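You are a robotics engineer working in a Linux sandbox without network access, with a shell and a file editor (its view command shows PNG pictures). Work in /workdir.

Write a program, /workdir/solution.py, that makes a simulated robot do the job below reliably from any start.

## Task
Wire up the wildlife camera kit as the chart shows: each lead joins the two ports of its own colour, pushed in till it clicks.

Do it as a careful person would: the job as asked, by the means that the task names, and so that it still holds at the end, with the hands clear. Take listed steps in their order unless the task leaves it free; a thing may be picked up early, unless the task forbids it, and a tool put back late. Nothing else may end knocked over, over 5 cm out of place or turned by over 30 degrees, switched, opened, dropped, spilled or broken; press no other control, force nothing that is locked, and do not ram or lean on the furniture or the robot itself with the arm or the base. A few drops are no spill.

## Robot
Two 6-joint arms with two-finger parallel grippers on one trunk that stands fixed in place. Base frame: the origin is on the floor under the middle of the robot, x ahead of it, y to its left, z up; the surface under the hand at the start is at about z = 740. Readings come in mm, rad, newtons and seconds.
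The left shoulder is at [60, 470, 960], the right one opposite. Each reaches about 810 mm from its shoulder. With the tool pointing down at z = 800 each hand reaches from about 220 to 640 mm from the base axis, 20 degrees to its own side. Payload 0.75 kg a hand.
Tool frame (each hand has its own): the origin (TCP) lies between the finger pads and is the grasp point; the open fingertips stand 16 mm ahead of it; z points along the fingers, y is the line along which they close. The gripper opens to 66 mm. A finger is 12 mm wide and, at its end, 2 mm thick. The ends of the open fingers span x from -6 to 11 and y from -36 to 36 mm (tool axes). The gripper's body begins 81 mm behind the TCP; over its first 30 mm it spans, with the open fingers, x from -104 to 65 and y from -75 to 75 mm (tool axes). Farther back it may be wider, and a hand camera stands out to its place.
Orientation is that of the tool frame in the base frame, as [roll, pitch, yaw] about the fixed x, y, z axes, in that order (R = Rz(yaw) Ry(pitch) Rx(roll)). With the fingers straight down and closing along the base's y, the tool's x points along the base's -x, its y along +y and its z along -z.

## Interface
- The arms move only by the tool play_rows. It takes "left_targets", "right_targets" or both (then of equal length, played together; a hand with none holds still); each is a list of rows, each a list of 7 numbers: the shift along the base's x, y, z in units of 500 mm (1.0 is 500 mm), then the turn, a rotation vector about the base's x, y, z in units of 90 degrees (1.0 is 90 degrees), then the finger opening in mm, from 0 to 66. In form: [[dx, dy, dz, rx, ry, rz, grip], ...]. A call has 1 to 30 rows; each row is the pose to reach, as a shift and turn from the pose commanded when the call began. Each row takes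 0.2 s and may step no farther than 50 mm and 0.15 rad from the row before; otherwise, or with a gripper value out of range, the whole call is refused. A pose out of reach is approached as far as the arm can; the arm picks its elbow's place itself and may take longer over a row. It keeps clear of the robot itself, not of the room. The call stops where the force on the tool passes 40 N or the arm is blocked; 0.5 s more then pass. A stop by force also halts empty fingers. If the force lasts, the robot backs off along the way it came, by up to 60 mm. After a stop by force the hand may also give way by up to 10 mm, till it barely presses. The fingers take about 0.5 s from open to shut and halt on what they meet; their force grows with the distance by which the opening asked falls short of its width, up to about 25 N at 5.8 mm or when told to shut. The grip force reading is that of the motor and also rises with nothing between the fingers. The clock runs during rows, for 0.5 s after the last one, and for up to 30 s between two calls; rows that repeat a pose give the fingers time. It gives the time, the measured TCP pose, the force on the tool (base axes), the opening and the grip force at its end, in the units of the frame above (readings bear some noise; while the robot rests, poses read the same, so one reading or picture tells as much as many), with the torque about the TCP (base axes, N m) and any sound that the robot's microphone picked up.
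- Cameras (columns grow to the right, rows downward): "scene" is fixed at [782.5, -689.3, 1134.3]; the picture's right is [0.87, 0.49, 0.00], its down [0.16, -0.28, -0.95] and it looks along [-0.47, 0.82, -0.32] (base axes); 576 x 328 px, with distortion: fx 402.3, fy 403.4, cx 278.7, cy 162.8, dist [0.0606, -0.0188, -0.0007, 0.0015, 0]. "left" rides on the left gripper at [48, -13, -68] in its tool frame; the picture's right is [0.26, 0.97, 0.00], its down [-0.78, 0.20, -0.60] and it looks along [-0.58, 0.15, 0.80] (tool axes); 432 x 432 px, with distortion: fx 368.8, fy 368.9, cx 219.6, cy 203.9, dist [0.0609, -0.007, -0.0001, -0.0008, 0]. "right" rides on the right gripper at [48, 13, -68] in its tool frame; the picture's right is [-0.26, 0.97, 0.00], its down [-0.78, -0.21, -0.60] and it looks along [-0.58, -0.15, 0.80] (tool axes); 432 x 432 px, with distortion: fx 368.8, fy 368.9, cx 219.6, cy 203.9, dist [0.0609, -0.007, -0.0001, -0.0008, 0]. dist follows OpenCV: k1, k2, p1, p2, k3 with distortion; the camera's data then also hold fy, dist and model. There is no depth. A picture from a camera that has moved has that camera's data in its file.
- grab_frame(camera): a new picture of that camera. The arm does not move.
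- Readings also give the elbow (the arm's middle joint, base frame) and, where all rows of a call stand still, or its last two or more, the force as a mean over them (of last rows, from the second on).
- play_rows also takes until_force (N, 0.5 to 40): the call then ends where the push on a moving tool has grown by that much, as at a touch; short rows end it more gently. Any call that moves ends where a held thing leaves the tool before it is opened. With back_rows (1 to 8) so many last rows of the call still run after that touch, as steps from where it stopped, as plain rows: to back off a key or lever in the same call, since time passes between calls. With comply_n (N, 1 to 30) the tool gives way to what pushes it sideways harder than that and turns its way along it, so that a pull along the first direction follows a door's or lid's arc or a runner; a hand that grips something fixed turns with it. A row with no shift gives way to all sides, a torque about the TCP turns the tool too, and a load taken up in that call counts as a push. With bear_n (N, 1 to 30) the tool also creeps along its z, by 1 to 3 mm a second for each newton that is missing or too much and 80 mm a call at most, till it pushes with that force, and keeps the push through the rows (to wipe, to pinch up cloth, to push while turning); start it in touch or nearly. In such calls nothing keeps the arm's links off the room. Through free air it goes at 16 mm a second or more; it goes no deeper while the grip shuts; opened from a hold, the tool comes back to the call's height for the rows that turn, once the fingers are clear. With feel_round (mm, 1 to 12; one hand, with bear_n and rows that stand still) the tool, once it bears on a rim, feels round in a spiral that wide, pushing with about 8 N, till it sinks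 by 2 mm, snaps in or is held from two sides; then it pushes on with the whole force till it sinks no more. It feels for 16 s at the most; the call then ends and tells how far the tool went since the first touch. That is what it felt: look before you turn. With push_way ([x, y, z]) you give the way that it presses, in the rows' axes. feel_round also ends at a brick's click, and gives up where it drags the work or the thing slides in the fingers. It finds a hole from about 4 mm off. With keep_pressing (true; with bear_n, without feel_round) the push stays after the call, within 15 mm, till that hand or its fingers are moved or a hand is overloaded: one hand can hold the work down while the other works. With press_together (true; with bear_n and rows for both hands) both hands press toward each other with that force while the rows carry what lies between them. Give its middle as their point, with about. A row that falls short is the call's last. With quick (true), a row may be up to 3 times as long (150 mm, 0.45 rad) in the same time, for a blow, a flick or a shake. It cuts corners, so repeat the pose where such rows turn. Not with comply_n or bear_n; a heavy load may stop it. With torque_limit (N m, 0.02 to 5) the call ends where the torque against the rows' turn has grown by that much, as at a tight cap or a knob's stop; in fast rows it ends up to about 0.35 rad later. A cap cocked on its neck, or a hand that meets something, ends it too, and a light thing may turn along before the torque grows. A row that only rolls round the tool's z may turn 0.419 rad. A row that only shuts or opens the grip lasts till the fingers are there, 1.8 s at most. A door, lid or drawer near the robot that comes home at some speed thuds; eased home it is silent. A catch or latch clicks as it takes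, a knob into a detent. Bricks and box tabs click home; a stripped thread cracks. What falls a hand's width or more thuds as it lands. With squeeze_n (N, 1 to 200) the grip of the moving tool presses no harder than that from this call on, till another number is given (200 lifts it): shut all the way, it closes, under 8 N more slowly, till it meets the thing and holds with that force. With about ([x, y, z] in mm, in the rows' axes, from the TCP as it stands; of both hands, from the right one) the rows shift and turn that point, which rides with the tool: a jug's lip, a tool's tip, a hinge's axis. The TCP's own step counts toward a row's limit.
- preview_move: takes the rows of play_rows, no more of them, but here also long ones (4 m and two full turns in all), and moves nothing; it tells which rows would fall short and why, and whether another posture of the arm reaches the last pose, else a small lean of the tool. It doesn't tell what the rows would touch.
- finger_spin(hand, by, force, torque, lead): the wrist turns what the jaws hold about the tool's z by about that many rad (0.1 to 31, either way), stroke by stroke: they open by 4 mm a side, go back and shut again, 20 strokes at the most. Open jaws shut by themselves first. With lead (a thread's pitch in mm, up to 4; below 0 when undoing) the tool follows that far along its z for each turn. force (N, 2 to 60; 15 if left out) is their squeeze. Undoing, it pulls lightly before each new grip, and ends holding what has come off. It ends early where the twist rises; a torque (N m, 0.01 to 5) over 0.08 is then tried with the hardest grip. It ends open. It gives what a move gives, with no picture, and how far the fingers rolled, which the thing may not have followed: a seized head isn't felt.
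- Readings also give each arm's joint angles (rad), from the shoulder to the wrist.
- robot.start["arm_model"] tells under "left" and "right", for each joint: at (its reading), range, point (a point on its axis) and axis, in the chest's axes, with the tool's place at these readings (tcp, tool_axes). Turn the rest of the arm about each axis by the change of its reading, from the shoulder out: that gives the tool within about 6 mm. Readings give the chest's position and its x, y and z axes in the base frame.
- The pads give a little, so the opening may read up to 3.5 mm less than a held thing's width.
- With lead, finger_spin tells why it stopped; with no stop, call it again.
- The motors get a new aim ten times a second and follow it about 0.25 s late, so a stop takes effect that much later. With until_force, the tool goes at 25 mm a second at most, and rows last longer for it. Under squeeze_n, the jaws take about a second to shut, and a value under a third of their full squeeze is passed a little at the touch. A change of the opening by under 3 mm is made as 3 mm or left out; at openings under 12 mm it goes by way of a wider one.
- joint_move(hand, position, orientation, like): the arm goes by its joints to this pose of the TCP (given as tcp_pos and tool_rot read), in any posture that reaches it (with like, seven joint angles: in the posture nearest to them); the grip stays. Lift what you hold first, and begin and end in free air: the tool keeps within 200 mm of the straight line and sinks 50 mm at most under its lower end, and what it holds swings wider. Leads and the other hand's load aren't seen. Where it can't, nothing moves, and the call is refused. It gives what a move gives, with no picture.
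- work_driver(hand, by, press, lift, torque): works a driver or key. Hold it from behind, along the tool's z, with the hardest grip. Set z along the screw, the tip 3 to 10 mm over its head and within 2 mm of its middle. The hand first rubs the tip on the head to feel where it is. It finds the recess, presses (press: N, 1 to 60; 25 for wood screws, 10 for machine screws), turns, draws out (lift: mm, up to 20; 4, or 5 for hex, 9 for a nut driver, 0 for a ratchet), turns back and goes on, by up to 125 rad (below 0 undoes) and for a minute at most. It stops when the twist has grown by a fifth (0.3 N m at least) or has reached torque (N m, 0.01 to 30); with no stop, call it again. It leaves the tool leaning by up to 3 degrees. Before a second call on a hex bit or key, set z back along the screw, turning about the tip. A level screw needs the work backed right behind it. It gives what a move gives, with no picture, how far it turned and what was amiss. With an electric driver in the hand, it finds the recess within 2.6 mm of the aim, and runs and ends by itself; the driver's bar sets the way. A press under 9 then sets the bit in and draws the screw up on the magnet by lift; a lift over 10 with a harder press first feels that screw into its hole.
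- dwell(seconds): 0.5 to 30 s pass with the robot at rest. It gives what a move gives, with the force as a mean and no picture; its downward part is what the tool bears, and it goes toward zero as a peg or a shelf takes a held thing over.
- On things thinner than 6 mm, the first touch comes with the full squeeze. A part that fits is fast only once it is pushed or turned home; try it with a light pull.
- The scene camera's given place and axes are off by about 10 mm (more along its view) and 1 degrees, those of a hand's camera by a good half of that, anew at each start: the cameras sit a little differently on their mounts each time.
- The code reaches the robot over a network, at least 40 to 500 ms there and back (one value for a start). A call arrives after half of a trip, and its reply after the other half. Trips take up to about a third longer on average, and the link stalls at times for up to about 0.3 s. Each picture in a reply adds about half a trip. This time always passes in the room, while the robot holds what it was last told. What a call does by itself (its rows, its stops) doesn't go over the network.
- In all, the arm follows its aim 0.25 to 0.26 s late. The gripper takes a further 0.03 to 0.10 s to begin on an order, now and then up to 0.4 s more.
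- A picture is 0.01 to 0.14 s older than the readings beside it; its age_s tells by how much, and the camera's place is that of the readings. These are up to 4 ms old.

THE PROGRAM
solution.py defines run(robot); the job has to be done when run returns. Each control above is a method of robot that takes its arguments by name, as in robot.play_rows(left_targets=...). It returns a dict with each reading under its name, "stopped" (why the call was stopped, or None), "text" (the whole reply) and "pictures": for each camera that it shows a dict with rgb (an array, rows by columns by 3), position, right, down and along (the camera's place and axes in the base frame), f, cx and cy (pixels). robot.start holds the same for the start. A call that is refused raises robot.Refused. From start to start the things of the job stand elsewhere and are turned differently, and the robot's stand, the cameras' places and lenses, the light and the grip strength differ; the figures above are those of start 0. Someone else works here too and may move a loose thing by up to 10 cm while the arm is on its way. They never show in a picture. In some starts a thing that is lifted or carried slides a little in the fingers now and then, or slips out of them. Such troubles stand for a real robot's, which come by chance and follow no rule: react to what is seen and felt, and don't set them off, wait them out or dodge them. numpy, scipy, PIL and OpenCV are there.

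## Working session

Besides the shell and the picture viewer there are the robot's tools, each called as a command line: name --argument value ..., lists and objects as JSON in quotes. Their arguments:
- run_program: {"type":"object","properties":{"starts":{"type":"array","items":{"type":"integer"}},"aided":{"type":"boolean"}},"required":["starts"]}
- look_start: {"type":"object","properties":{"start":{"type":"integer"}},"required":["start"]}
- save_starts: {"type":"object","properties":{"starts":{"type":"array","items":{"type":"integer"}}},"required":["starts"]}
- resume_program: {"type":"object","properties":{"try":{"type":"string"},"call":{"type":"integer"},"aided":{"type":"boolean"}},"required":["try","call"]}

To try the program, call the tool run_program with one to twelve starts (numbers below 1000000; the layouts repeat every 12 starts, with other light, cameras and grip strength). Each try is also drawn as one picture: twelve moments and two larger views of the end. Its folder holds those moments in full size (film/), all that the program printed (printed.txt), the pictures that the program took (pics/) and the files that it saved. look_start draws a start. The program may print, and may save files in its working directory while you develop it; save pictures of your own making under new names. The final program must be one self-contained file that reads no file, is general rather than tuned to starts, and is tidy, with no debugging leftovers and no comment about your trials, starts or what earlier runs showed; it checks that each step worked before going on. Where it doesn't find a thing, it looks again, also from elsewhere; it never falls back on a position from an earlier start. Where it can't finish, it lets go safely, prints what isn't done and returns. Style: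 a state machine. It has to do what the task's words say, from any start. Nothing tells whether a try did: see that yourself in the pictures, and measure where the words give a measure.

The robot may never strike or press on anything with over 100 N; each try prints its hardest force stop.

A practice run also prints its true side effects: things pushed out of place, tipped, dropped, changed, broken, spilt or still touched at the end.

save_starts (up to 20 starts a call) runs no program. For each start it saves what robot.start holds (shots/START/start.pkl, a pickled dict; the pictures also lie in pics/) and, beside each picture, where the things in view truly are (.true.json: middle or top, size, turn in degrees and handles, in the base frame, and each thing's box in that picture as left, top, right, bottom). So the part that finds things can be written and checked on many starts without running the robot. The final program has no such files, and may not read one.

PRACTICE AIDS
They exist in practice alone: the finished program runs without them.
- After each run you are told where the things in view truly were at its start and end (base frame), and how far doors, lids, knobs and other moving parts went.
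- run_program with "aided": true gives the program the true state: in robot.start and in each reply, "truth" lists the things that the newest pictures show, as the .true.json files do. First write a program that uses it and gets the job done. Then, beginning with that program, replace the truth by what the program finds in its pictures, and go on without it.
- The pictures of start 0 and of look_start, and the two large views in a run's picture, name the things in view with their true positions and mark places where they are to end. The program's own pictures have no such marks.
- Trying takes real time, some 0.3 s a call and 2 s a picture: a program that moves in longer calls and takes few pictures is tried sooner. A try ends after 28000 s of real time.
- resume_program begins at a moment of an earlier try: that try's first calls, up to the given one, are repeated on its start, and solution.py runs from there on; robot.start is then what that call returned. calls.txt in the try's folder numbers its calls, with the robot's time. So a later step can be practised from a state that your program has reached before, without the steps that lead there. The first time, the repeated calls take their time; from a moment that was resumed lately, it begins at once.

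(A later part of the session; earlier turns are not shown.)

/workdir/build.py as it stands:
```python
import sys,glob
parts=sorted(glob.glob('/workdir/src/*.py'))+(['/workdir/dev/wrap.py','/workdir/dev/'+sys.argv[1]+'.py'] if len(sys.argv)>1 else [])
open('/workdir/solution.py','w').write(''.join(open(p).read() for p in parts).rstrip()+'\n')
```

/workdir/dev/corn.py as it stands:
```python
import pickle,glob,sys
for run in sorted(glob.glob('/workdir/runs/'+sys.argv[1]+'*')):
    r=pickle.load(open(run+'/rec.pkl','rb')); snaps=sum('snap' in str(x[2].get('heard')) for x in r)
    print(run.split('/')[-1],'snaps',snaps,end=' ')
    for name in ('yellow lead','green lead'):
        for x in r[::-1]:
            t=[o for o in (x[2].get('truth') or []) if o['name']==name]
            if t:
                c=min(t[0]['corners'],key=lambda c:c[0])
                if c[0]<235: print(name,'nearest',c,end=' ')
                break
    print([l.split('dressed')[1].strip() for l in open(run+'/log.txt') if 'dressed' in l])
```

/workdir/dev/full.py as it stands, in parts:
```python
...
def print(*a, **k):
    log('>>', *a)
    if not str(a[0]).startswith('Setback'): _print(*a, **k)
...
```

View /tmp/ends.png

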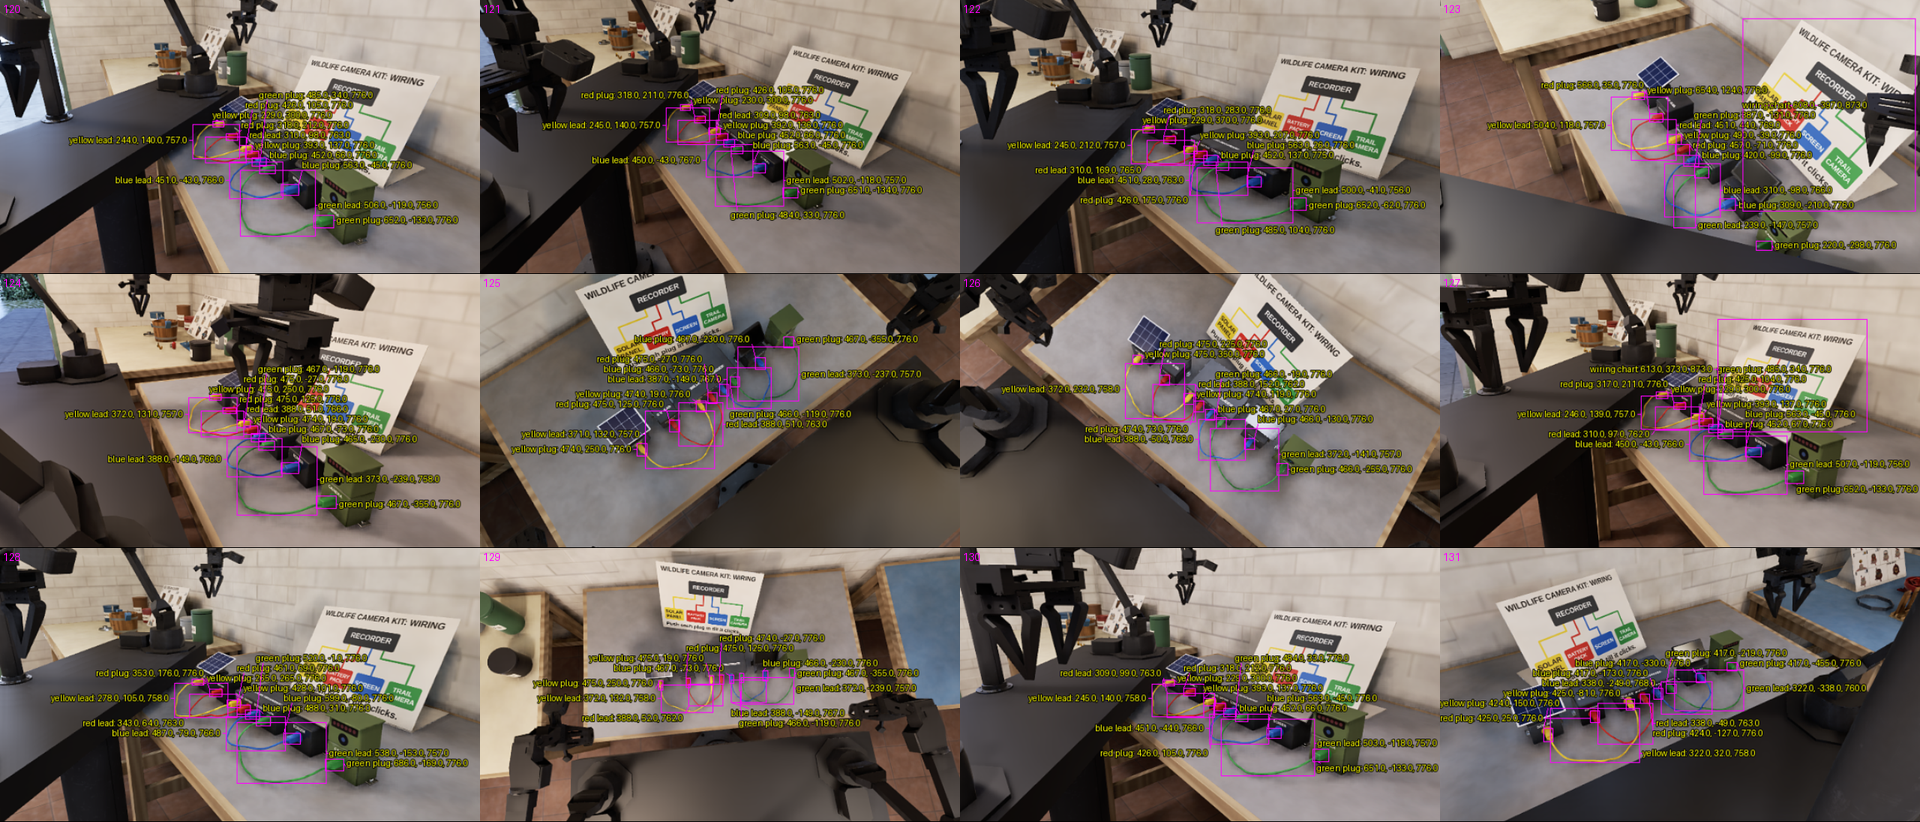

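```bash
cd /workdir && python3 - <<'E'
import numpy as np
for s in (122,124,130,125):
    L=[l.split() for l in open(f'runs/051_start{s}/calls.txt')]
    t=np.array([float(l[1]) for l in L]); d=np.diff(t,prepend=0)
    # runs of >=8 consecutive play_rows = entering and pushing
    k=0; print('==',s)
    while k<len(L):
        j=k
        while j<len(L) and L[j][3]=='play_rows': j+=1
        if j-k>=11: print(k+1,j,' '.join(f'{x:.1f}' for x in d[k:j]))
        k=j+1
E
```

```text
== 122
74 87 1.1 1.0 1.0 0.9 1.0 1.0 1.0 0.9 1.0 1.0 0.9 1.4 1.2 4.4
114 129 1.0 1.0 1.0 0.9 1.1 0.9 1.0 1.0 1.0 0.9 1.0 1.0 1.0 1.7 1.3 4.8
140 155 1.0 1.0 1.0 1.0 0.9 1.0 1.0 1.0 1.7 1.0 4.5 1.2 0.9 1.4 1.2 2.6
164 179 1.1 0.9 1.0 1.0 0.9 1.0 1.0 1.0 1.3 1.0 2.8 1.0 1.0 2.2 1.2 4.5
203 224 1.0 1.0 1.0 0.9 1.0 1.0 1.0 0.9 1.0 1.0 1.0 0.9 1.0 1.4 1.2 1.2 1.1 1.0 1.0 1.4 1.2 3.4
246 272 1.0 1.0 1.0 1.0 0.9 1.0 1.0 0.9 1.0 1.0 1.0 0.9 1.0 1.0 1.2 1.1 1.2 1.2 1.2 1.2 1.1 1.2 1.2 1.0 1.3 1.2 4.1
281 295 1.1 1.0 0.9 1.0 1.0 1.0 0.9 1.4 1.0 2.8 1.0 1.0 1.3 1.2 5.1
317 342 1.1 1.0 0.9 1.0 1.0 0.9 1.0 1.0 1.0 0.9 1.0 1.0 1.0 0.9 1.0 1.0 1.2 1.2 1.1 1.2 1.2 1.0 1.0 2.6 1.2 3.6
364 389 1.0 1.0 1.0 1.0 0.9 1.0 1.0 0.9 1.0 1.0 1.0 0.9 1.0 1.2 1.2 1.2 1.1 1.2 1.2 1.2 1.2 1.1 1.0 1.4 1.2 3.4
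430 452 1.1 1.0 1.0 0.9 1.0 1.0 1.0 0.9 1.0 1.0 1.0 0.9 1.0 1.0 0.9 1.2 1.2 1.2 0.9 1.0 1.8 1.2 4.7
474 492 1.1 1.0 0.9 1.0 1.0 0.9 1.0 1.0 1.0 1.0 0.9 1.0 1.0 0.9 1.0 2.2 1.2 2.1 2.8
== 124
75 96 1.3 1.0 1.1 1.1 1.1 1.1 1.0 1.1 1.1 1.1 1.1 1.0 1.3 1.3 1.3 1.2 1.4 1.1 1.1 1.4 1.3 3.4
118 140 1.2 1.1 1.1 1.1 1.1 1.0 1.1 1.1 1.0 1.1 1.1 1.1 1.0 1.3 1.3 1.3 1.3 1.3 0.9 1.1 1.5 1.3 4.7
197 213 1.2 1.1 1.0 1.1 1.2 1.1 1.1 1.0 1.1 1.1 1.1 1.1 1.0 1.1 1.5 1.3 3.5
231 250 1.3 1.0 1.1 1.1 1.0 1.1 1.1 1.1 1.0 1.1 1.1 1.1 1.1 1.2 1.3 1.1 1.1 1.4 1.4 2.9
269 279 1.7 1.7 1.5 1.3 4.4 1.0 1.1 1.1 1.5 1.3 4.3
312 333 1.3 1.1 1.0 1.1 1.1 1.1 1.1 1.0 1.1 1.1 1.0 1.1 1.1 1.1 1.5 1.2 1.3 1.1 1.1 1.5 1.3 3.9
355 377 1.2 1.1 1.0 1.1 1.1 1.1 1.0 1.1 1.1 1.0 1.1 1.1 1.0 1.2 1.3 1.3 1.3 1.2 1.3 1.1 1.5 1.3 3.1
402 419 1.3 1.0 1.1 1.1 1.0 1.1 1.1 1.1 1.1 1.0 1.1 1.1 1.1 1.0 1.1 1.3 1.3 3.8
439 456 1.2 1.1 1.0 1.1 1.1 1.1 1.0 1.1 1.1 1.1 1.1 1.0 1.1 1.1 1.0 1.5 1.3 3.2
== 130
98 113 1.1 0.9 1.0 1.0 1.0 1.0 1.0 1.0 1.0 1.0 1.0 0.9 1.0 1.4 1.2 3.9
134 150 1.1 0.9 1.0 1.0 1.0 1.0 1.0 1.0 1.0 1.0 0.9 1.0 1.0 1.0 1.4 1.2 3.1
189 213 1.1 0.9 1.0 1.0 1.0 1.0 1.0 1.0 1.0 1.0 0.9 1.3 1.0 1.0 1.2 1.7 1.2 1.2 1.2 1.3 1.3 0.9 1.4 1.3 5.5
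238 261 1.1 1.0 0.9 1.0 1.0 1.0 1.0 1.0 1.0 0.9 1.0 1.0 1.0 1.0 1.2 1.2 1.2 1.3 1.2 1.0 1.0 1.7 1.3 2.8
317 345 1.1 1.0 1.0 1.0 1.0 1.0 0.9 1.0 1.0 1.0 1.0 1.0 1.0 1.0 1.0 1.2 1.3 1.1 1.2 1.2 1.2 1.2 1.2 1.2 1.0 1.0 1.4 1.2 3.6
369 391 1.1 0.9 1.0 1.2 1.0 1.0 1.0 1.0 1.0 0.9 1.0 1.0 1.0 1.0 1.2 1.2 1.2 1.2 1.0 1.0 1.3 1.3 2.8
429 448 1.1 1.2 1.0 1.0 0.9 1.0 1.0 1.0 1.0 1.0 1.0 1.0 1.0 1.0 1.2 1.0 1.0 1.7 1.2 2.9
470 485 1.1 1.0 1.0 1.0 1.0 1.0 1.0 1.0 0.9 1.0 1.0 1.0 1.0 1.4 1.2 2.0
== 125
73 91 1.2 1.0 1.1 1.1 1.0 1.1 1.1 1.0 1.1 1.1 1.0 1.3 1.1 1.3 1.1 1.1 1.4 1.3 3.5
111 133 1.2 1.1 1.1 1.0 1.1 1.0 1.1 1.1 1.0 1.1 1.1 1.0 1.1 1.3 1.2 1.3 1.3 1.3 1.2 1.1 1.5 1.2 4.0
187 214 1.2 1.0 1.1 1.1 1.1 1.0 1.1 1.0 1.1 1.0 1.1 1.1 1.1 1.0 1.1 1.3 1.3 1.2 1.3 1.3 1.2 1.3 1.3 1.0 1.1 1.4 1.3 4.0
236 259 1.2 1.0 1.1 1.1 1.0 1.1 1.1 1.0 1.1 1.0 1.1 1.1 1.0 1.1 1.1 1.0 1.1 1.3 1.3 1.0 1.1 1.7 1.2 2.8
283 302 1.2 1.1 1.0 1.1 1.1 1.0 1.1 1.1 1.0 1.1 1.0 1.1 1.1 1.3 1.2 1.1 1.1 1.5 1.2 3.6
321 348 1.2 1.1 1.1 1.0 1.1 1.0 1.1 1.1 1.0 1.1 1.1 1.0 1.1 1.1 1.0 1.3 1.2 1.3 1.3 1.3 1.2 1.3 1.3 1.3 1.0 1.3 1.3 4.3
376 395 1.2 1.1 1.0 1.1 1.1 1.0 1.1 1.1 1.1 1.1 1.1 1.0 1.1 1.1 1.0 1.1 1.0 1.5 1.3 3.9
419 439 1.2 1.1 1.0 1.1 1.1 1.0 1.1 1.0 1.1 1.1 1.1 1.1 1.0 1.3 1.3 1.3 1.2 1.1 1.4 1.3 3.2
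```

View /workdir/runs/051_start120/film.png

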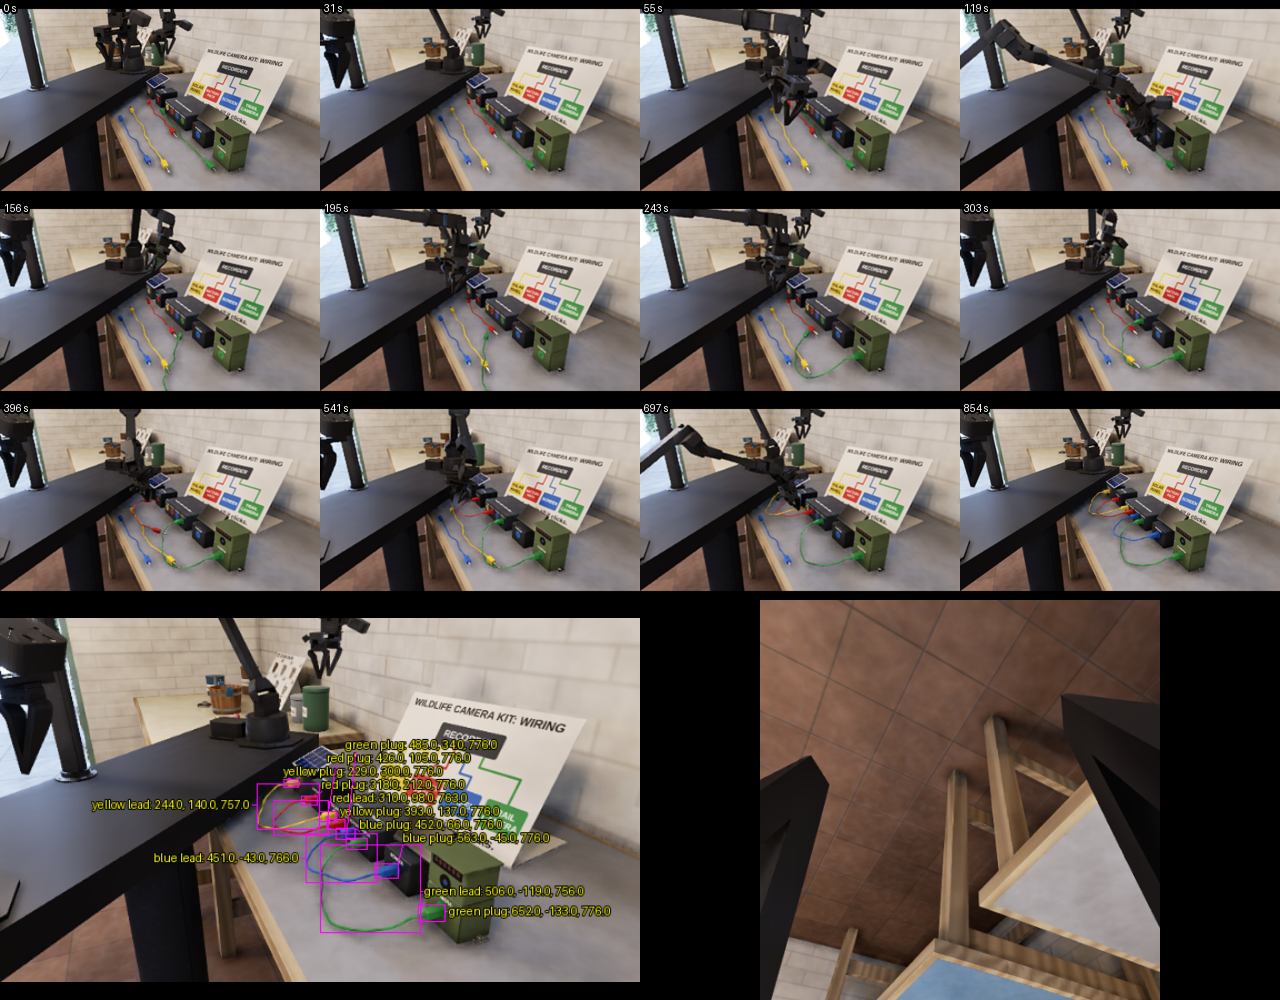

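```bash
cd /workdir && python3 build.py full; cp /tmp/final_v2.py /workdir/dev/final_v2.py
```

```text
(no output)
```

run_program --starts '[72,73,74,75,76,77,78,79,80,81,82,83]' --aided true

```text
start 72: the program ran to its end; ended at 919 s after 511 calls; force stops 0; side effects: none; picture: runs/052_start72/film.png
truly, at the start (base frame, mm): blue lead middle [337.0, -89.0, 744.0]; blue plug middle [224.0, 20.0, 747.0], turned -47.0 degrees; blue plug middle [450.0, -197.0, 747.0], turned -44.0 degrees; yellow lead middle [371.0, -44.0, 743.0]; yellow plug middle [228.0, 116.0, 747.0], turned -55.0 degrees; yellow plug middle [515.0, -204.0, 747.0], turned -48.0 degrees; red lead middle [365.0, 113.0, 744.0]; red plug middle [258.0, 239.0, 747.0], turned -53.0 degrees; red plug middle [474.0, -10.0, 747.0], turned -56.0 degrees; green lead middle [497.0, 3.0, 743.0]; green plug middle [363.0, 161.0, 747.0], turned -58.0 degrees; green plug middle [638.0, -149.0, 747.0], turned -49.0 degrees; wiring chart middle [641.0, 300.0, 873.0], turned -34.0 degrees
truly, at the end (base frame, mm): blue lead middle [451.0, -44.0, 767.0]; blue plug middle [452.0, 66.0, 776.0], turned -118.0 degrees; blue plug middle [563.0, -45.0, 776.0], turned 136.0 degrees; yellow lead middle [243.0, 139.0, 761.0]; yellow plug middle [230.0, 301.0, 776.0], turned 135.0 degrees; yellow plug middle [392.0, 137.0, 776.0], turned -43.0 degrees; red lead middle [307.0, 98.0, 767.0]; red plug middle [318.0, 212.0, 776.0], turned -45.0 degrees; red plug middle [425.0, 104.0, 776.0], turned -45.0 degrees; green lead middle [513.0, -121.0, 756.0]; green plug middle [484.0, 33.0, 776.0], turned 12.0 degrees; green plug middle [651.0, -134.0, 776.0], turned -162.0 degrees
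setbacks 1
calls 511 sim 918 real 1531 s cpu 178

start 73: the program ran to its end; ended at 781 s after 499 calls; force stops 0; side effects: none; picture: runs/052_start73/film.png
truly, at the start (base frame, mm): blue lead middle [355.0, -93.0, 744.0]; blue plug middle [243.0, 18.0, 747.0], turned -48.0 degrees; blue plug middle [466.0, -203.0, 747.0], turned -45.0 degrees; yellow lead middle [438.0, -96.0, 743.0]; yellow plug middle [285.0, 55.0, 747.0], turned -51.0 degrees; yellow plug middle [591.0, -247.0, 747.0], turned -45.0 degrees; red lead middle [391.0, 5.0, 744.0]; red plug middle [275.0, 123.0, 747.0], turned -44.0 degrees; red plug middle [507.0, -112.0, 747.0], turned -49.0 degrees; green lead middle [415.0, 66.0, 743.0]; green plug middle [262.0, 204.0, 747.0], turned -49.0 degrees; green plug middle [569.0, -73.0, 747.0], turned -46.0 degrees; wiring chart middle [732.0, 286.0, 873.0], turned -37.0 degrees
truly, at the end (base frame, mm): blue lead middle [450.0, -44.0, 766.0]; blue plug middle [452.0, 66.0, 776.0], turned -127.0 degrees; blue plug middle [563.0, -45.0, 776.0], turned -83.0 degrees; yellow lead middle [246.0, 139.0, 757.0]; yellow plug middle [229.0, 300.0, 776.0], turned 135.0 degrees; yellow plug middle [393.0, 137.0, 776.0], turned -43.0 degrees; red lead middle [309.0, 99.0, 763.0]; red plug middle [318.0, 212.0, 776.0], turned 135.0 degrees; red plug middle [426.0, 105.0, 776.0], turned -43.0 degrees; green lead middle [503.0, -118.0, 757.0]; green plug middle [484.0, 33.0, 776.0], turned 84.0 degrees; green plug middle [651.0, -134.0, 776.0], turned 136.0 degrees
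setbacks 0
calls 499 sim 781 real 1378 s cpu 180

start 74: the program ran to its end; ended at 913 s after 529 calls; force stops 1, the hardest at 40 N; side effects: none; picture: runs/052_start74/film.png
truly, at the start (base frame, mm): blue lead middle [361.0, -27.0, 744.0]; blue plug middle [250.0, 84.0, 747.0], turned -49.0 degrees; blue plug middle [472.0, -138.0, 747.0], turned -45.0 degrees; yellow lead middle [317.0, 149.0, 743.0]; yellow plug middle [211.0, 333.0, 747.0], turned -66.0 degrees; yellow plug middle [424.0, -36.0, 747.0], turned -65.0 degrees; red lead middle [349.0, 106.0, 746.0]; red plug middle [218.0, 206.0, 747.0], turned -83.0 degrees; red plug middle [483.0, 9.0, 747.0], turned -49.0 degrees; green lead middle [389.0, 91.0, 743.0]; green plug middle [254.0, 240.0, 748.0], turned -33.0 degrees; green plug middle [515.0, -66.0, 747.0], turned -53.0 degrees; wiring chart middle [771.0, 350.0, 873.0], turned -39.0 degrees
truly, at the end (base frame, mm): blue lead middle [451.0, 28.0, 765.0]; blue plug middle [452.0, 137.0, 776.0], turned 132.0 degrees; blue plug middle [564.0, 26.0, 776.0], turned 149.0 degrees; yellow lead middle [271.0, 214.0, 759.0]; yellow plug middle [230.0, 371.0, 776.0], turned -44.0 degrees; yellow plug middle [393.0, 208.0, 776.0], turned -44.0 degrees; red lead middle [313.0, 166.0, 766.0]; red plug middle [318.0, 283.0, 776.0], turned -43.0 degrees; red plug middle [425.0, 174.0, 776.0], turned 138.0 degrees; green lead middle [501.0, -44.0, 760.0]; green plug middle [485.0, 105.0, 776.0], turned 135.0 degrees; green plug middle [652.0, -62.0, 776.0], turned 135.0 degrees
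setbacks 2
calls 529 sim 913 real 1596 s cpu 186

start 75: the program ran to its end; ended at 894 s after 520 calls; force stops 0; side effects: none; picture: runs/052_start75/film.png
truly, at the start (base frame, mm): blue lead middle [309.0, 36.0, 744.0]; blue plug middle [424.0, 142.0, 747.0], turned -141.0 degrees; blue plug middle [194.0, -71.0, 747.0], turned -137.0 degrees; yellow lead middle [465.0, 12.0, 744.0]; yellow plug middle [596.0, 182.0, 747.0], turned -134.0 degrees; yellow plug middle [337.0, -160.0, 748.0], turned -129.0 degrees; red lead middle [332.0, -45.0, 744.0]; red plug middle [456.0, 64.0, 747.0], turned -137.0 degrees; red plug middle [208.0, -154.0, 747.0], turned -142.0 degrees; green lead middle [382.0, -88.0, 743.0]; green plug middle [529.0, 55.0, 747.0], turned -139.0 degrees; green plug middle [231.0, -227.0, 747.0], turned -138.0 degrees; wiring chart middle [608.0, -397.0, 873.0], turned -141.0 degrees
truly, at the end (base frame, mm): blue lead middle [310.0, -98.0, 765.0]; blue plug middle [419.0, -98.0, 776.0], turned -33.0 degrees; blue plug middle [309.0, -210.0, 776.0], turned 46.0 degrees; yellow lead middle [512.0, 123.0, 760.0]; yellow plug middle [653.0, 125.0, 776.0], turned 6.0 degrees; yellow plug middle [490.0, -39.0, 776.0], turned -137.0 degrees; red lead middle [452.0, 42.0, 758.0]; red plug middle [565.0, 36.0, 776.0], turned 43.0 degrees; red plug middle [458.0, -72.0, 776.0], turned 50.0 degrees; green lead middle [239.0, -146.0, 757.0]; green plug middle [387.0, -131.0, 776.0], turned -133.0 degrees; green plug middle [220.0, -298.0, 776.0], turned 45.0 degrees; wiring chart middle [608.0, -397.0, 873.0], turned -141.0 degrees
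setbacks 0
calls 520 sim 894 real 1466 s cpu 166

start 76: the program ran to its end; ended at 739 s after 488 calls; force stops 0; side effects: none; picture: runs/052_start76/film.png
truly, at the start (base frame, mm): blue plug middle [279.0, 97.0, 747.0], turned -95.0 degrees; blue plug middle [272.0, -217.0, 747.0], turned -91.0 degrees; yellow lead middle [388.0, 69.0, 744.0]; yellow plug middle [342.0, 279.0, 747.0], turned -110.0 degrees; yellow plug middle [439.0, -139.0, 748.0], turned -73.0 degrees; red lead middle [372.0, -124.0, 744.0]; red plug middle [370.0, 41.0, 747.0], turned -88.0 degrees; red plug middle [374.0, -289.0, 747.0], turned -93.0 degrees; green lead middle [414.0, -73.0, 743.0]; green plug middle [404.0, 132.0, 747.0], turned -85.0 degrees; green plug middle [415.0, -279.0, 747.0], turned -94.0 degrees
truly, at the end (base frame, mm): blue lead middle [388.0, -149.0, 765.0]; blue plug middle [467.0, -73.0, 776.0], turned 82.0 degrees; blue plug middle [466.0, -230.0, 776.0], turned -155.0 degrees; yellow lead middle [372.0, 132.0, 757.0]; yellow plug middle [475.0, 250.0, 776.0], turned -89.0 degrees; yellow plug middle [474.0, 19.0, 776.0], turned -90.0 degrees; red lead middle [387.0, 51.0, 765.0]; red plug middle [475.0, 125.0, 776.0], turned 89.0 degrees; red plug middle [475.0, -27.0, 776.0], turned -95.0 degrees; green lead middle [373.0, -237.0, 757.0]; green plug middle [467.0, -119.0, 776.0], turned 89.0 degrees; green plug middle [466.0, -355.0, 776.0], turned -113.0 degrees
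setbacks 0
calls 488 sim 739 real 1107 s cpu 115

start 77: the program ran to its end; ended at 798 s after 438 calls; force stops 0; side effects: none; picture: runs/052_start77/film.png
truly, at the start (base frame, mm): blue lead middle [260.0, -36.0, 744.0]; blue plug middle [260.0, 121.0, 747.0], turned -93.0 degrees; blue plug middle [260.0, -193.0, 747.0], turned -90.0 degrees; yellow lead middle [305.0, 30.0, 743.0]; yellow plug middle [269.0, 242.0, 747.0], turned -87.0 degrees; yellow plug middle [340.0, -182.0, 747.0], turned -80.0 degrees; red lead middle [377.0, -50.0, 744.0]; red plug middle [377.0, 115.0, 747.0], turned -89.0 degrees; red plug middle [377.0, -215.0, 747.0], turned -94.0 degrees; green lead middle [429.0, -28.0, 743.0]; green plug middle [415.0, 178.0, 747.0], turned -93.0 degrees; green plug middle [443.0, -235.0, 747.0], turned -90.0 degrees
truly, at the end (base frame, mm): blue lead middle [388.0, -149.0, 767.0]; blue plug middle [467.0, -73.0, 777.0], turned 106.0 degrees; blue plug middle [467.0, -230.0, 776.0], turned -92.0 degrees; yellow lead middle [372.0, 132.0, 758.0]; yellow plug middle [474.0, 250.0, 776.0], turned -71.0 degrees; yellow plug middle [475.0, 19.0, 776.0], turned -82.0 degrees; red lead middle [388.0, 51.0, 763.0]; red plug middle [475.0, 125.0, 776.0], turned -88.0 degrees; red plug middle [475.0, -27.0, 776.0], turned -90.0 degrees; green lead middle [372.0, -238.0, 757.0]; green plug middle [466.0, -119.0, 776.0], turned -93.0 degrees; green plug middle [467.0, -355.0, 776.0], turned -92.0 degrees
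setbacks 0
calls 438 sim 798 real 1144 s cpu 80

start 78: the program ran to its end; ended at 702 s after 468 calls; force stops 0; side effects: none; picture: runs/052_start78/film.png
truly, at the start (base frame, mm): blue lead middle [272.0, -62.0, 744.0]; blue plug middle [274.0, 95.0, 747.0], turned -94.0 degrees; blue plug middle [269.0, -219.0, 747.0], turned -91.0 degrees; yellow lead middle [302.0, 116.0, 743.0]; yellow plug middle [278.0, 330.0, 747.0], turned -90.0 degrees; yellow plug middle [327.0, -97.0, 747.0], turned -84.0 degrees; red lead middle [450.0, 54.0, 744.0]; red plug middle [450.0, 219.0, 747.0], turned -89.0 degrees; red plug middle [449.0, -111.0, 747.0], turned -93.0 degrees; green lead middle [402.0, 38.0, 743.0]; green plug middle [407.0, 245.0, 747.0], turned -98.0 degrees; green plug middle [397.0, -169.0, 747.0], turned -95.0 degrees
truly, at the end (base frame, mm): blue lead middle [388.0, -50.0, 766.0]; blue plug middle [467.0, 27.0, 776.0], turned -85.0 degrees; blue plug middle [467.0, -130.0, 776.0], turned -92.0 degrees; yellow lead middle [372.0, 232.0, 758.0]; yellow plug middle [475.0, 350.0, 776.0], turned -88.0 degrees; yellow plug middle [474.0, 119.0, 776.0], turned -81.0 degrees; red lead middle [387.0, 152.0, 763.0]; red plug middle [474.0, 225.0, 776.0], turned 90.0 degrees; red plug middle [474.0, 73.0, 776.0], turned -93.0 degrees; green lead middle [373.0, -139.0, 757.0]; green plug middle [467.0, -19.0, 776.0], turned 92.0 degrees; green plug middle [467.0, -255.0, 776.0], turned 156.0 degrees
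setbacks 0
calls 468 sim 702 real 1134 s cpu 103

start 79: the program ran to its end; ended at 804 s after 479 calls; force stops 0; side effects: none; picture: runs/052_start79/film.png
truly, at the start (base frame, mm): blue lead middle [318.0, -77.0, 744.0]; blue plug middle [204.0, 31.0, 747.0], turned -47.0 degrees; blue plug middle [432.0, -185.0, 747.0], turned -43.0 degrees; yellow lead middle [373.0, -76.0, 743.0]; yellow plug middle [227.0, 81.0, 747.0], turned -53.0 degrees; yellow plug middle [520.0, -233.0, 747.0], turned -47.0 degrees; red lead middle [361.0, 8.0, 744.0]; red plug middle [241.0, 121.0, 747.0], turned -38.0 degrees; red plug middle [476.0, -110.0, 747.0], turned -47.0 degrees; green lead middle [435.0, -14.0, 743.0]; green plug middle [316.0, 156.0, 747.0], turned 125.0 degrees; green plug middle [550.0, -187.0, 747.0], turned 109.0 degrees; wiring chart middle [613.0, 373.0, 873.0], turned -40.0 degrees
truly, at the end (base frame, mm): blue lead middle [451.0, -44.0, 765.0]; blue plug middle [451.0, 66.0, 776.0], turned 50.0 degrees; blue plug middle [563.0, -45.0, 776.0], turned -66.0 degrees; yellow lead middle [247.0, 144.0, 762.0]; yellow plug middle [230.0, 300.0, 776.0], turned -45.0 degrees; yellow plug middle [393.0, 137.0, 776.0], turned 135.0 degrees; red lead middle [307.0, 98.0, 771.0]; red plug middle [318.0, 212.0, 776.0], turned 135.0 degrees; red plug middle [426.0, 105.0, 776.0], turned -47.0 degrees; green lead middle [507.0, -119.0, 756.0]; green plug middle [485.0, 34.0, 776.0], turned -59.0 degrees; green plug middle [652.0, -133.0, 776.0], turned 138.0 degrees; wiring chart middle [613.0, 373.0, 873.0], turned -40.0 degrees
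setbacks 0
calls 479 sim 804 real 1269 s cpu 102

start 80: the program ran to its end; ended at 789 s after 483 calls; force stops 0; side effects: none; picture: runs/052_start80/film.png
truly, at the start (base frame, mm): blue lead middle [377.0, -103.0, 744.0]; blue plug middle [260.0, 2.0, 747.0], turned -45.0 degrees; blue plug middle [494.0, -208.0, 747.0], turned -42.0 degrees; yellow lead middle [404.0, -65.0, 743.0]; yellow plug middle [255.0, 90.0, 747.0], turned -53.0 degrees; yellow plug middle [553.0, -220.0, 747.0], turned -47.0 degrees; red lead middle [378.0, 20.0, 744.0]; red plug middle [261.0, 137.0, 747.0], turned -44.0 degrees; red plug middle [494.0, -97.0, 747.0], turned -48.0 degrees; green lead middle [367.0, 95.0, 743.0]; green plug middle [207.0, 226.0, 747.0], turned -46.0 degrees; green plug middle [527.0, -36.0, 747.0], turned -43.0 degrees
truly, at the end (base frame, mm): blue lead middle [486.0, -79.0, 766.0]; blue plug middle [487.0, 31.0, 776.0], turned -126.0 degrees; blue plug middle [598.0, -80.0, 776.0], turned -67.0 degrees; yellow lead middle [279.0, 105.0, 757.0]; yellow plug middle [265.0, 265.0, 776.0], turned 134.0 degrees; yellow plug middle [428.0, 102.0, 776.0], turned -113.0 degrees; red lead middle [344.0, 63.0, 763.0]; red plug middle [353.0, 176.0, 776.0], turned -41.0 degrees; red plug middle [461.0, 69.0, 776.0], turned -36.0 degrees; green lead middle [542.0, -154.0, 756.0]; green plug middle [520.0, -2.0, 776.0], turned 59.0 degrees; green plug middle [687.0, -168.0, 776.0], turned 135.0 degrees
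setbacks 0
calls 483 sim 788 real 1316 s cpu 138

start 81: the program ran to its end; ended at 675 s after 450 calls; force stops 0; side effects: none; picture: runs/052_start81/film.png
truly, at the start (base frame, mm): blue lead middle [267.0, 36.0, 744.0]; blue plug middle [266.0, 193.0, 747.0], turned -93.0 degrees; blue plug middle [269.0, -121.0, 747.0], turned -89.0 degrees; yellow lead middle [319.0, -125.0, 743.0]; yellow plug middle [309.0, 90.0, 747.0], turned -94.0 degrees; yellow plug middle [329.0, -340.0, 747.0], turned -88.0 degrees; red lead middle [391.0, 70.0, 744.0]; red plug middle [401.0, 235.0, 747.0], turned -92.0 degrees; red plug middle [381.0, -95.0, 747.0], turned -97.0 degrees; green lead middle [432.0, -174.0, 743.0]; green plug middle [443.0, 32.0, 747.0], turned -100.0 degrees; green plug middle [421.0, -381.0, 747.0], turned -97.0 degrees
truly, at the end (base frame, mm): blue lead middle [388.0, -149.0, 766.0]; blue plug middle [467.0, -230.0, 776.0], turned -93.0 degrees; yellow lead middle [372.0, 132.0, 758.0]; yellow plug middle [475.0, 250.0, 776.0], turned -89.0 degrees; yellow plug middle [474.0, 19.0, 776.0], turned -86.0 degrees; red lead middle [388.0, 52.0, 763.0]; red plug middle [475.0, 125.0, 776.0], turned -89.0 degrees; green lead middle [372.0, -239.0, 757.0]; green plug middle [466.0, -119.0, 776.0], turned -86.0 degrees; green plug middle [466.0, -355.0, 776.0], turned -74.0 degrees
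setbacks 0
calls 450 sim 675 real 1029 s cpu 85

start 82: the program ran to its end; ended at 1170 s after 558 calls; force stops 1, the hardest at 40 N; side effects: none; picture: runs/052_start82/film.png
truly, at the start (base frame, mm): blue lead middle [387.0, -132.0, 744.0]; blue plug middle [268.0, -30.0, 747.0], turned -44.0 degrees; blue plug middle [505.0, -235.0, 747.0], turned -41.0 degrees; yellow lead middle [307.0, 87.0, 743.0]; yellow plug middle [407.0, -99.0, 747.0], turned -66.0 degrees; red lead middle [347.0, 51.0, 745.0]; red plug middle [228.0, 165.0, 747.0], turned -65.0 degrees; red plug middle [455.0, -72.0, 747.0], turned -17.0 degrees; green lead middle [436.0, 12.0, 743.0]; green plug middle [313.0, 179.0, 747.0], turned -60.0 degrees; green plug middle [559.0, -154.0, 747.0], turned -57.0 degrees; wiring chart middle [687.0, 309.0, 873.0], turned -44.0 degrees
truly, at the end (base frame, mm): blue lead middle [450.0, -43.0, 770.0]; blue plug middle [452.0, 67.0, 776.0], turned -79.0 degrees; blue plug middle [564.0, -45.0, 776.0], turned -23.0 degrees; yellow lead middle [247.0, 139.0, 757.0]; yellow plug middle [230.0, 300.0, 776.0], turned 135.0 degrees; yellow plug middle [393.0, 137.0, 776.0], turned -45.0 degrees; red lead middle [361.0, 95.0, 769.0]; red plug middle [318.0, 212.0, 776.0], turned 136.0 degrees; red plug middle [426.0, 105.0, 776.0], turned -45.0 degrees; green lead middle [503.0, -53.0, 771.0]; green plug middle [484.0, 34.0, 776.0], turned -38.0 degrees; green plug middle [651.0, -133.0, 776.0], turned -163.0 degrees
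setbacks 0
calls 558 sim 1170 real 1851 s cpu 220

start 83: the program ran to its end; ended at 893 s after 575 calls; force stops 0; side effects: none; picture: runs/052_start83/film.png
truly, at the start (base frame, mm): blue lead middle [247.0, -131.0, 744.0]; blue plug middle [253.0, 26.0, 747.0], turned -96.0 degrees; blue plug middle [242.0, -287.0, 747.0], turned -92.0 degrees; yellow lead middle [281.0, -50.0, 743.0]; yellow plug middle [276.0, 165.0, 747.0], turned -95.0 degrees; yellow plug middle [286.0, -265.0, 747.0], turned -89.0 degrees; red lead middle [325.0, -269.0, 744.0]; red plug middle [323.0, -104.0, 747.0], turned -88.0 degrees; red plug middle [327.0, -434.0, 747.0], turned -93.0 degrees; green lead middle [404.0, -153.0, 743.0]; green plug middle [405.0, 54.0, 747.0], turned -97.0 degrees; green plug middle [404.0, -360.0, 747.0], turned -94.0 degrees; wiring chart middle [749.0, -60.0, 873.0], turned -75.0 degrees
truly, at the end (base frame, mm): blue lead middle [338.0, -248.0, 765.0]; blue plug middle [417.0, -172.0, 776.0], turned 92.0 degrees; blue plug middle [416.0, -330.0, 776.0], turned -139.0 degrees; yellow lead middle [322.0, 32.0, 758.0]; yellow plug middle [425.0, 150.0, 776.0], turned -89.0 degrees; yellow plug middle [425.0, -81.0, 776.0], turned -92.0 degrees; red lead middle [338.0, -49.0, 762.0]; red plug middle [424.0, 25.0, 776.0], turned -85.0 degrees; red plug middle [425.0, -127.0, 776.0], turned -92.0 degrees; green lead middle [333.0, -321.0, 758.0]; green plug middle [417.0, -455.0, 776.0], turned 89.0 degrees; green plug middle [417.0, -219.0, 776.0], turned -90.0 degrees
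setbacks 0
calls 575 sim 893 real 1441 s cpu 163
```

```bash
cd /workdir; for s in 72 74 82 83; do echo == $s; grep "plan \|>>\|!!" runs/052_start$s/log.txt | grep -v "heard: snap" | cut -c1-190; done; python3 dev/corn.py 052 | cut -c1-90
```

```text
== 72
   plan tow green right [592.4 -94.  742.5]h-44 t42 r0 s45 a-3 -> [ 626.7 -323.8  742.5] h86 cost 5.1 | plugs ['[ 640.1 -145.4  748.7]h-45', '[369.1 164.2 747.3]h129']
   plan take_up green right [508.8 -67.4 747.5]h98 t20 r0 s-0 a-8 -> [498.5  45.7 775.8]  cost 0.6 | plugs ['[ 637.  -255.3  748.1]h85', '[508.8 -67.4 747.5]h98']
   plan take_up green right [ 660.7 -240.6  748.2]h-3 t30 r0 s-0 a-8 -> [ 664.8 -121.6  776.1]  cost 0.0 | plugs ['[ 660.7 -240.6  748.2]h-3']
   plan tow red right [442.6  36.6 742.5]h-49 t42 r0 s45 a-3 -> [ 546.9 -205.6  742.5] h-28 cost 4.8 | plugs ['[466.9  -2.5 748.7]h-56', '[268.3 235.6 748.1]h126']
   plan shift red right [ 592.2 -189.7  748.4]h32 t30 r0 s-0 a4 -> [ 640.2 -260.9  747.5] h-42 cost 1.8 | plugs ['[368.1 -14.5 750.7]h119', '[ 592.2 -189.7  748.4]h32']
>> Setback in shift: the red plug is not squarely in the fingers
   plan shift red right [ 590.5 -189.   748.5]h17 t15 r0 s-0 a-2 -> [ 640.2 -260.9  747.5] h-12 cost 1.6 | plugs ['[368.1 -14.7 749.7]h120', '[ 590.5 -189.   748.5]h17']
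   plan take_up red right [ 642.3 -261.9  747.8]h-9 t30 r0 s-0 a-8 -> [433.3 110.7 776.2]  cost 9.1 | plugs ['[410.3 -66.  747.8]h134', '[ 642.3 -261.9  747.8]h-9']
   plan take_up red left [283.5 109.7 748.9]h61 t20 r0 s-0 a-3 -> [325.6 218.7 775.9]  cost 0.3 | plugs ['[283.5 109.7 748.9]h61']
   plan take_up yellow left [239.1 111.7 748.3]h132 t10 r16 s-0 a-8 -> [237.8 306.9 776. ]  cost 3.4 | plugs ['[ 503.6 -202.3  748.1]h-57', '[239.1 111.7 748.3]h132']
   plan take_up yellow right [348.1 -47.8 747.6]h-51 t30 r0 s-0 a-8 -> [401.  143.4 776. ]  cost 0.0 | plugs ['[348.1 -47.8 747.6]h-51']
   plan take_up blue right [ 453.4 -193.7  748.4]h-44 t20 r0 s-0 a-8 -> [577.1 -33.1 776. ]  cost 0.0 | plugs ['[229.8  19.9 748.1]h135', '[ 453.4 -193.7  748.4]h-44']
   plan take_up blue right [285.1 -29.8 748. ]h156 t20 r0 s-0 a-8 -> [465.8  78.3 776. ]  cost 0.0 | plugs ['[285.1 -29.8 748. ]h156']
>> calls 511 sim 918 real 1531 s cpu 178
== 74
   plan take_up red left [229.4 198.6 747.9]h141 t20 r16 s-0 a-3 -> [326.6 284.5 776.1]  cost 2.3 | plugs ['[477.8  13.4 747.6]h-36', '[229.4 198.6 747.9]h141']
   plan take_up red left [431.4  34.3 747.4]h-24 t20 r0 s-0 a-8 -> [433.4 176.1 776. ]  cost 3.8 | plugs ['[431.4  34.3 747.4]h-24']
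   plan tow yellow left [258.6 271.2 742.5]h122 t0 r-0 s-155 a-1 -> [263.8 221.1 742.5] h98 cost 8.1 | plugs ['[221.1 325.3 748. ]h126', '[421.2 -29.5 747.6]h-55']
  !![155 play_rows] stopped in row 2 (left hand): the force on the tool passed its limit at 40 N (the readings are from after the stop); the commanded pose is now the measured one
>> Setback in tow: the left hand was stopped: stopped in row 2 (left hand): the force on the tool passed its limit at 40 N (the readings are from after the stop); the commanded pose is now t
   plan take_up yellow left [256.4 297.4 748.6]h100 t20 r0 s-0 a3 -> [237.9 373.9 775.9]  cost 2.1 | plugs ['[431.8 -51.9 747.4]h-79', '[256.4 297.4 748.6]h100']
>> Setback in take_up: the yellow plug is not squarely in the fingers
   plan take_up yellow left [256.4 299.  748.6]h100 t10 r0 s-0 a-8 -> [237.9 373.9 775.9]  cost 4.3 | plugs ['[432.  -51.6 747.1]h-80', '[256.4 299.  748.6]h100']
   plan take_up yellow left [374.9  21.4 748.6]h-60 t20 r0 s-0 a-8 -> [401.1 209.  776. ]  cost 3.5 | plugs ['[374.9  21.4 748.6]h-60']
   plan shift green right [495.5  55.  747. ]h-32 t30 r20 s28 a-2 -> [ 638.4 -196.   747.5] h-19 cost 11.4 | plugs ['[495.5  55.  747. ]h-32', '[221.6 280.  747.1]h93']
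   plan take_up green right [ 641.4 -200.9  747.5]h-21 t39 r0 s-0 a-8 -> [663.  -56.3 776.1]  cost 3.6 | plugs ['[358.3  82.5 747.9]h133', '[ 641.4 -200.9  747.5]h-21']
   plan take_up green right [350.9  93.5 747.9]h122 t39 r-8 s-0 a-8 -> [498.1 110.9 775.9]  cost 0.8 | plugs ['[350.9  93.5 747.9]h122']
   plan take_up blue right [ 473.4 -138.5  748.8]h-45 t39 r0 s-0 a-8 -> [575.5  32.4 776. ]  cost 3.0 | plugs ['[ 473.4 -138.5  748.8]h-45', '[255.7  79.2 748.4]h134']
   plan take_up blue right [287.8  54.8 748.7]h150 t39 r-8 s-0 a-8 -> [465.5 143.5 776. ]  cost 0.8 | plugs ['[287.8  54.8 748.7]h150']
>> calls 529 sim 913 real 1596 s cpu 186
== 82
   plan shift green right [ 556.3 -154.8  747.2]h-54 t15 r0 s14 a-2 -> [ 638.3 -311.9  747.5] h-56 cost 2.1 | plugs ['[ 556.3 -154.8  747.2]h-54', '[312.8 174.6 747.6]h127']
   plan take_up green right [406.   25.4 747.4]h124 t20 r0 s-0 a-8 -> [491.5  39.2 776.1]  cost 0.4 | plugs ['[406.   25.4 747.4]h124', '[ 639.4 -313.7  747.5]h-54']
   plan take_up green right [ 627.2 -299.5  747. ]h-43 t30 r0 s-0 a-8 -> [ 657.6 -127.8  775.9]  cost 0.0 | plugs ['[ 627.2 -299.5  747. ]h-43']
   plan tow red right [423.2 -30.3 742.5]h-53 t15 r0 s-0 a-1 -> [ 558.9 -193.5  742.5] h-47 cost 2.2 | plugs ['[447.  -66.7 747.4]h-53', '[234.4 155.2 748.2]h135']
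   plan shift red left [353.1 -16.6 747.1]h150 t0 r0 s-0 a-2 -> [323.5 -32.6 747.5] h149 cost 5.5 | plugs ['[353.1 -16.6 747.1]h150', '[ 602.8 -199.9  746.1]h-38']
   plan take_up red right [ 583.6 -198.6  748.3]h-27 t20 r0 s-0 a-8 -> [427.1 104.2 776.1]  cost 6.8 | plugs ['[ 583.6 -198.6  748.3]h-27', '[326.1 -29.7 747.7]h148']
   plan take_up red right [286.6 -27.9 747.1]h144 t30 r-8 s-0 a-8 -> [321.1 211.3 776. ]  cost 2.6 | plugs ['[286.6 -27.9 747.1]h144']
  !![296 play_rows] stopped in row 2 (right hand): the force on the tool passed its limit at 40 N (the readings are from after the stop); the commanded pose is now the measured one
   plan shift yellow right [402.1 -98.6 747.5]h-71 t0 r0 s-0 a-2 -> [ 613.6 -287.   747.5] h-53 cost 8.1 | plugs ['[207.3 259.  747.8]h131', '[402.1 -98.6 747.5]h-71']
   plan tow yellow right [393.2   7.4 742.5]h127 t0 r0 s-0 a1 -> [361.9   5.5 742.5] h101 cost 1.2 | plugs ['[365.5  39.9 747.7]h127', '[ 614.1 -287.2  747.6]h-54']
   plan take_up yellow left [354.7  46.  747.7]h101 t10 r0 s-0 a-8 -> [233.2 300.2 776. ]  cost 3.0 | plugs ['[ 594.8 -264.8  747.6]h-35', '[354.7  46.  747.7]h101']
   plan take_up yellow right [347.3 -50.  746.8]h-51 t30 r0 s-0 a-8 -> [395.  137.1 775.8]  cost 0.0 | plugs ['[347.3 -50.  746.8]h-51']
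   plan take_up blue right [264.7 -34.8 747.2]h138 t20 r0 s-0 a-8 -> [459.2  71.8 776.1]  cost 0.0 | plugs ['[ 500.3 -236.9  748.1]h-41', '[264.7 -34.8 747.2]h138']
   plan take_up blue right [ 481.2 -211.6  747.7]h-58 t20 r0 s-0 a-8 -> [569.4 -39.2 776.1]  cost 0.0 | plugs ['[ 481.2 -211.6  747.7]h-58']
>> calls 558 sim 1170 real 1851 s cpu 220
== 83
   plan shift green right [ 407.8 -356.8  748.3]h-89 t30 r20 s14 a-2 -> [ 290.  -464.6  747.5] h-103 cost 5.2 | plugs ['[ 407.8 -356.8  748.3]h-89', '[407.8  52.  747.2]h90']
   plan tow green right [ 385.7 -464.2  742.5]h53 t30 r0 s-0 a-3 -> [290.1 -79.6 742.5] h-58 cost 5.1 | plugs ['[ 413.  -280.1  747.8]h87', '[ 258.2 -456.6  749.5]h64']
   plan shift green right [ 261.3 -124.9  748.7]h18 t-15 r0 s-0 a-2 -> [344.1 -44.6 747.5] h-20 cost 1.1 | plugs ['[ 261.3 -124.9  748.7]h18', '[ 405.6 -218.1  747.9]h-27']
   plan take_up green right [ 414.6 -207.9  748.6]h-56 t30 r16 s-0 a-8 -> [ 433.2 -453.3  776.3]  cost 4.1 | plugs ['[346.9 -35.5 747.9]h-50', '[ 414.6 -207.9  748.6]h-56']
   plan take_up green right [ 312.1 -165.   746.6]h31 t20 r0 s-0 a-3 -> [ 433.2 -217.4  775.9]  cost 0.3 | plugs ['[ 312.1 -165.   746.6]h31']
   plan regrip green right [ 412.9 -217.4  775.9]h-0 t20 r0 s-0 a-8 -> [ 433.2 -217.4  775.9]  cost 0.3 | plugs []
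   plan shift red right [ 329.5 -113.   747.5]h98 t15 r0 s-0 a-2 -> [317.1  95.4 747.5] h92 cost 1.6 | plugs ['[ 330.9 -422.6  748.1]h-90', '[ 329.5 -113.   747.5]h98']
   plan tow red left [321.7  50.4 742.5]h93 t0 r0 s-0 a1 -> [317.1  95.4 742.5] h97 cost 1.0 | plugs ['[ 357.6 -212.4  748.4]h-76', '[317.5  92.8 747.8]h94']
   plan take_up red right [ 376.1 -163.2  748.2]h-75 t20 r0 s-0 a-8 -> [ 433.  -125.3  776. ]  cost 0.2 | plugs ['[ 376.1 -163.2  748.2]h-75', '[311.9 137.8 748. ]h98']
   plan take_up red left [303.4 111.  747.8]h87 t20 r0 s-0 a-8 -> [432.7  26.5 776.3]  cost 0.0 | plugs ['[303.4 111.  747.8]h87']
   plan take_up yellow left [278.9 154.5 748. ]h91 t20 r0 s-0 a-8 -> [433.2 151.4 775.7]  cost 0.0 | plugs ['[ 290.5 -253.9  748.2]h-88', '[278.9 154.5 748. ]h91']
   plan take_up yellow right [ 279.7 -179.2  748.2]h-86 t20 r0 s-0 a-8 -> [433.  -79.1 776.1]  cost 0.0 | plugs ['[ 279.7 -179.2  748.2]h-86']
   plan take_up blue right [ 246.  -283.4  746.6]h-87 t20 r-16 s-0 a-3 -> [ 433.2 -328.5  776. ]  cost 2.0 | plugs ['[255.2  25.1 748.2]h78', '[ 246.  -283.4  746.6]h-87']
   plan take_up blue right [ 259.1 -101.4  748.3]h100 t20 r0 s-0 a-8 -> [ 433.1 -171.1  776. ]  cost 0.0 | plugs ['[ 259.1 -101.4  748.3]h100']
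>> calls 575 sim 893 real 1441 s cpu 163
052_start72 snaps 8 yellow lead nearest [185.0, 212.0, 763.0] ['[440.  -13.  803.8]h-25 le
052_start73 snaps 8 yellow lead nearest [186.0, 216.0, 762.0] ['[440.8 -12.8 803.5]h-25 le
052_start74 snaps 8 yellow lead nearest [194.0, 305.0, 765.0] ['[430.3  41.7 803.8]h-54 le
052_start75 snaps 8 green lead nearest [179.0, -198.0, 754.0] ['[436.2  13.9 804.5]h26 len
052_start76 snaps 8 []
052_start77 snaps 8 []
052_start78 snaps 8 []
052_start79 snaps 8 yellow lead nearest [188.0, 258.0, 769.0] ['[437.  -20.6 803.5]h-26 le
052_start80 snaps 8 yellow lead nearest [219.0, 178.0, 760.0] ['[474.8 -49.3 804. ]h-26 le
052_start81 snaps 8 []
052_start82 snaps 8 yellow lead nearest [189.0, 215.0, 763.0] ['[433.4 -21.4 801.7]h-26 le
052_start83 snaps 8 []
```

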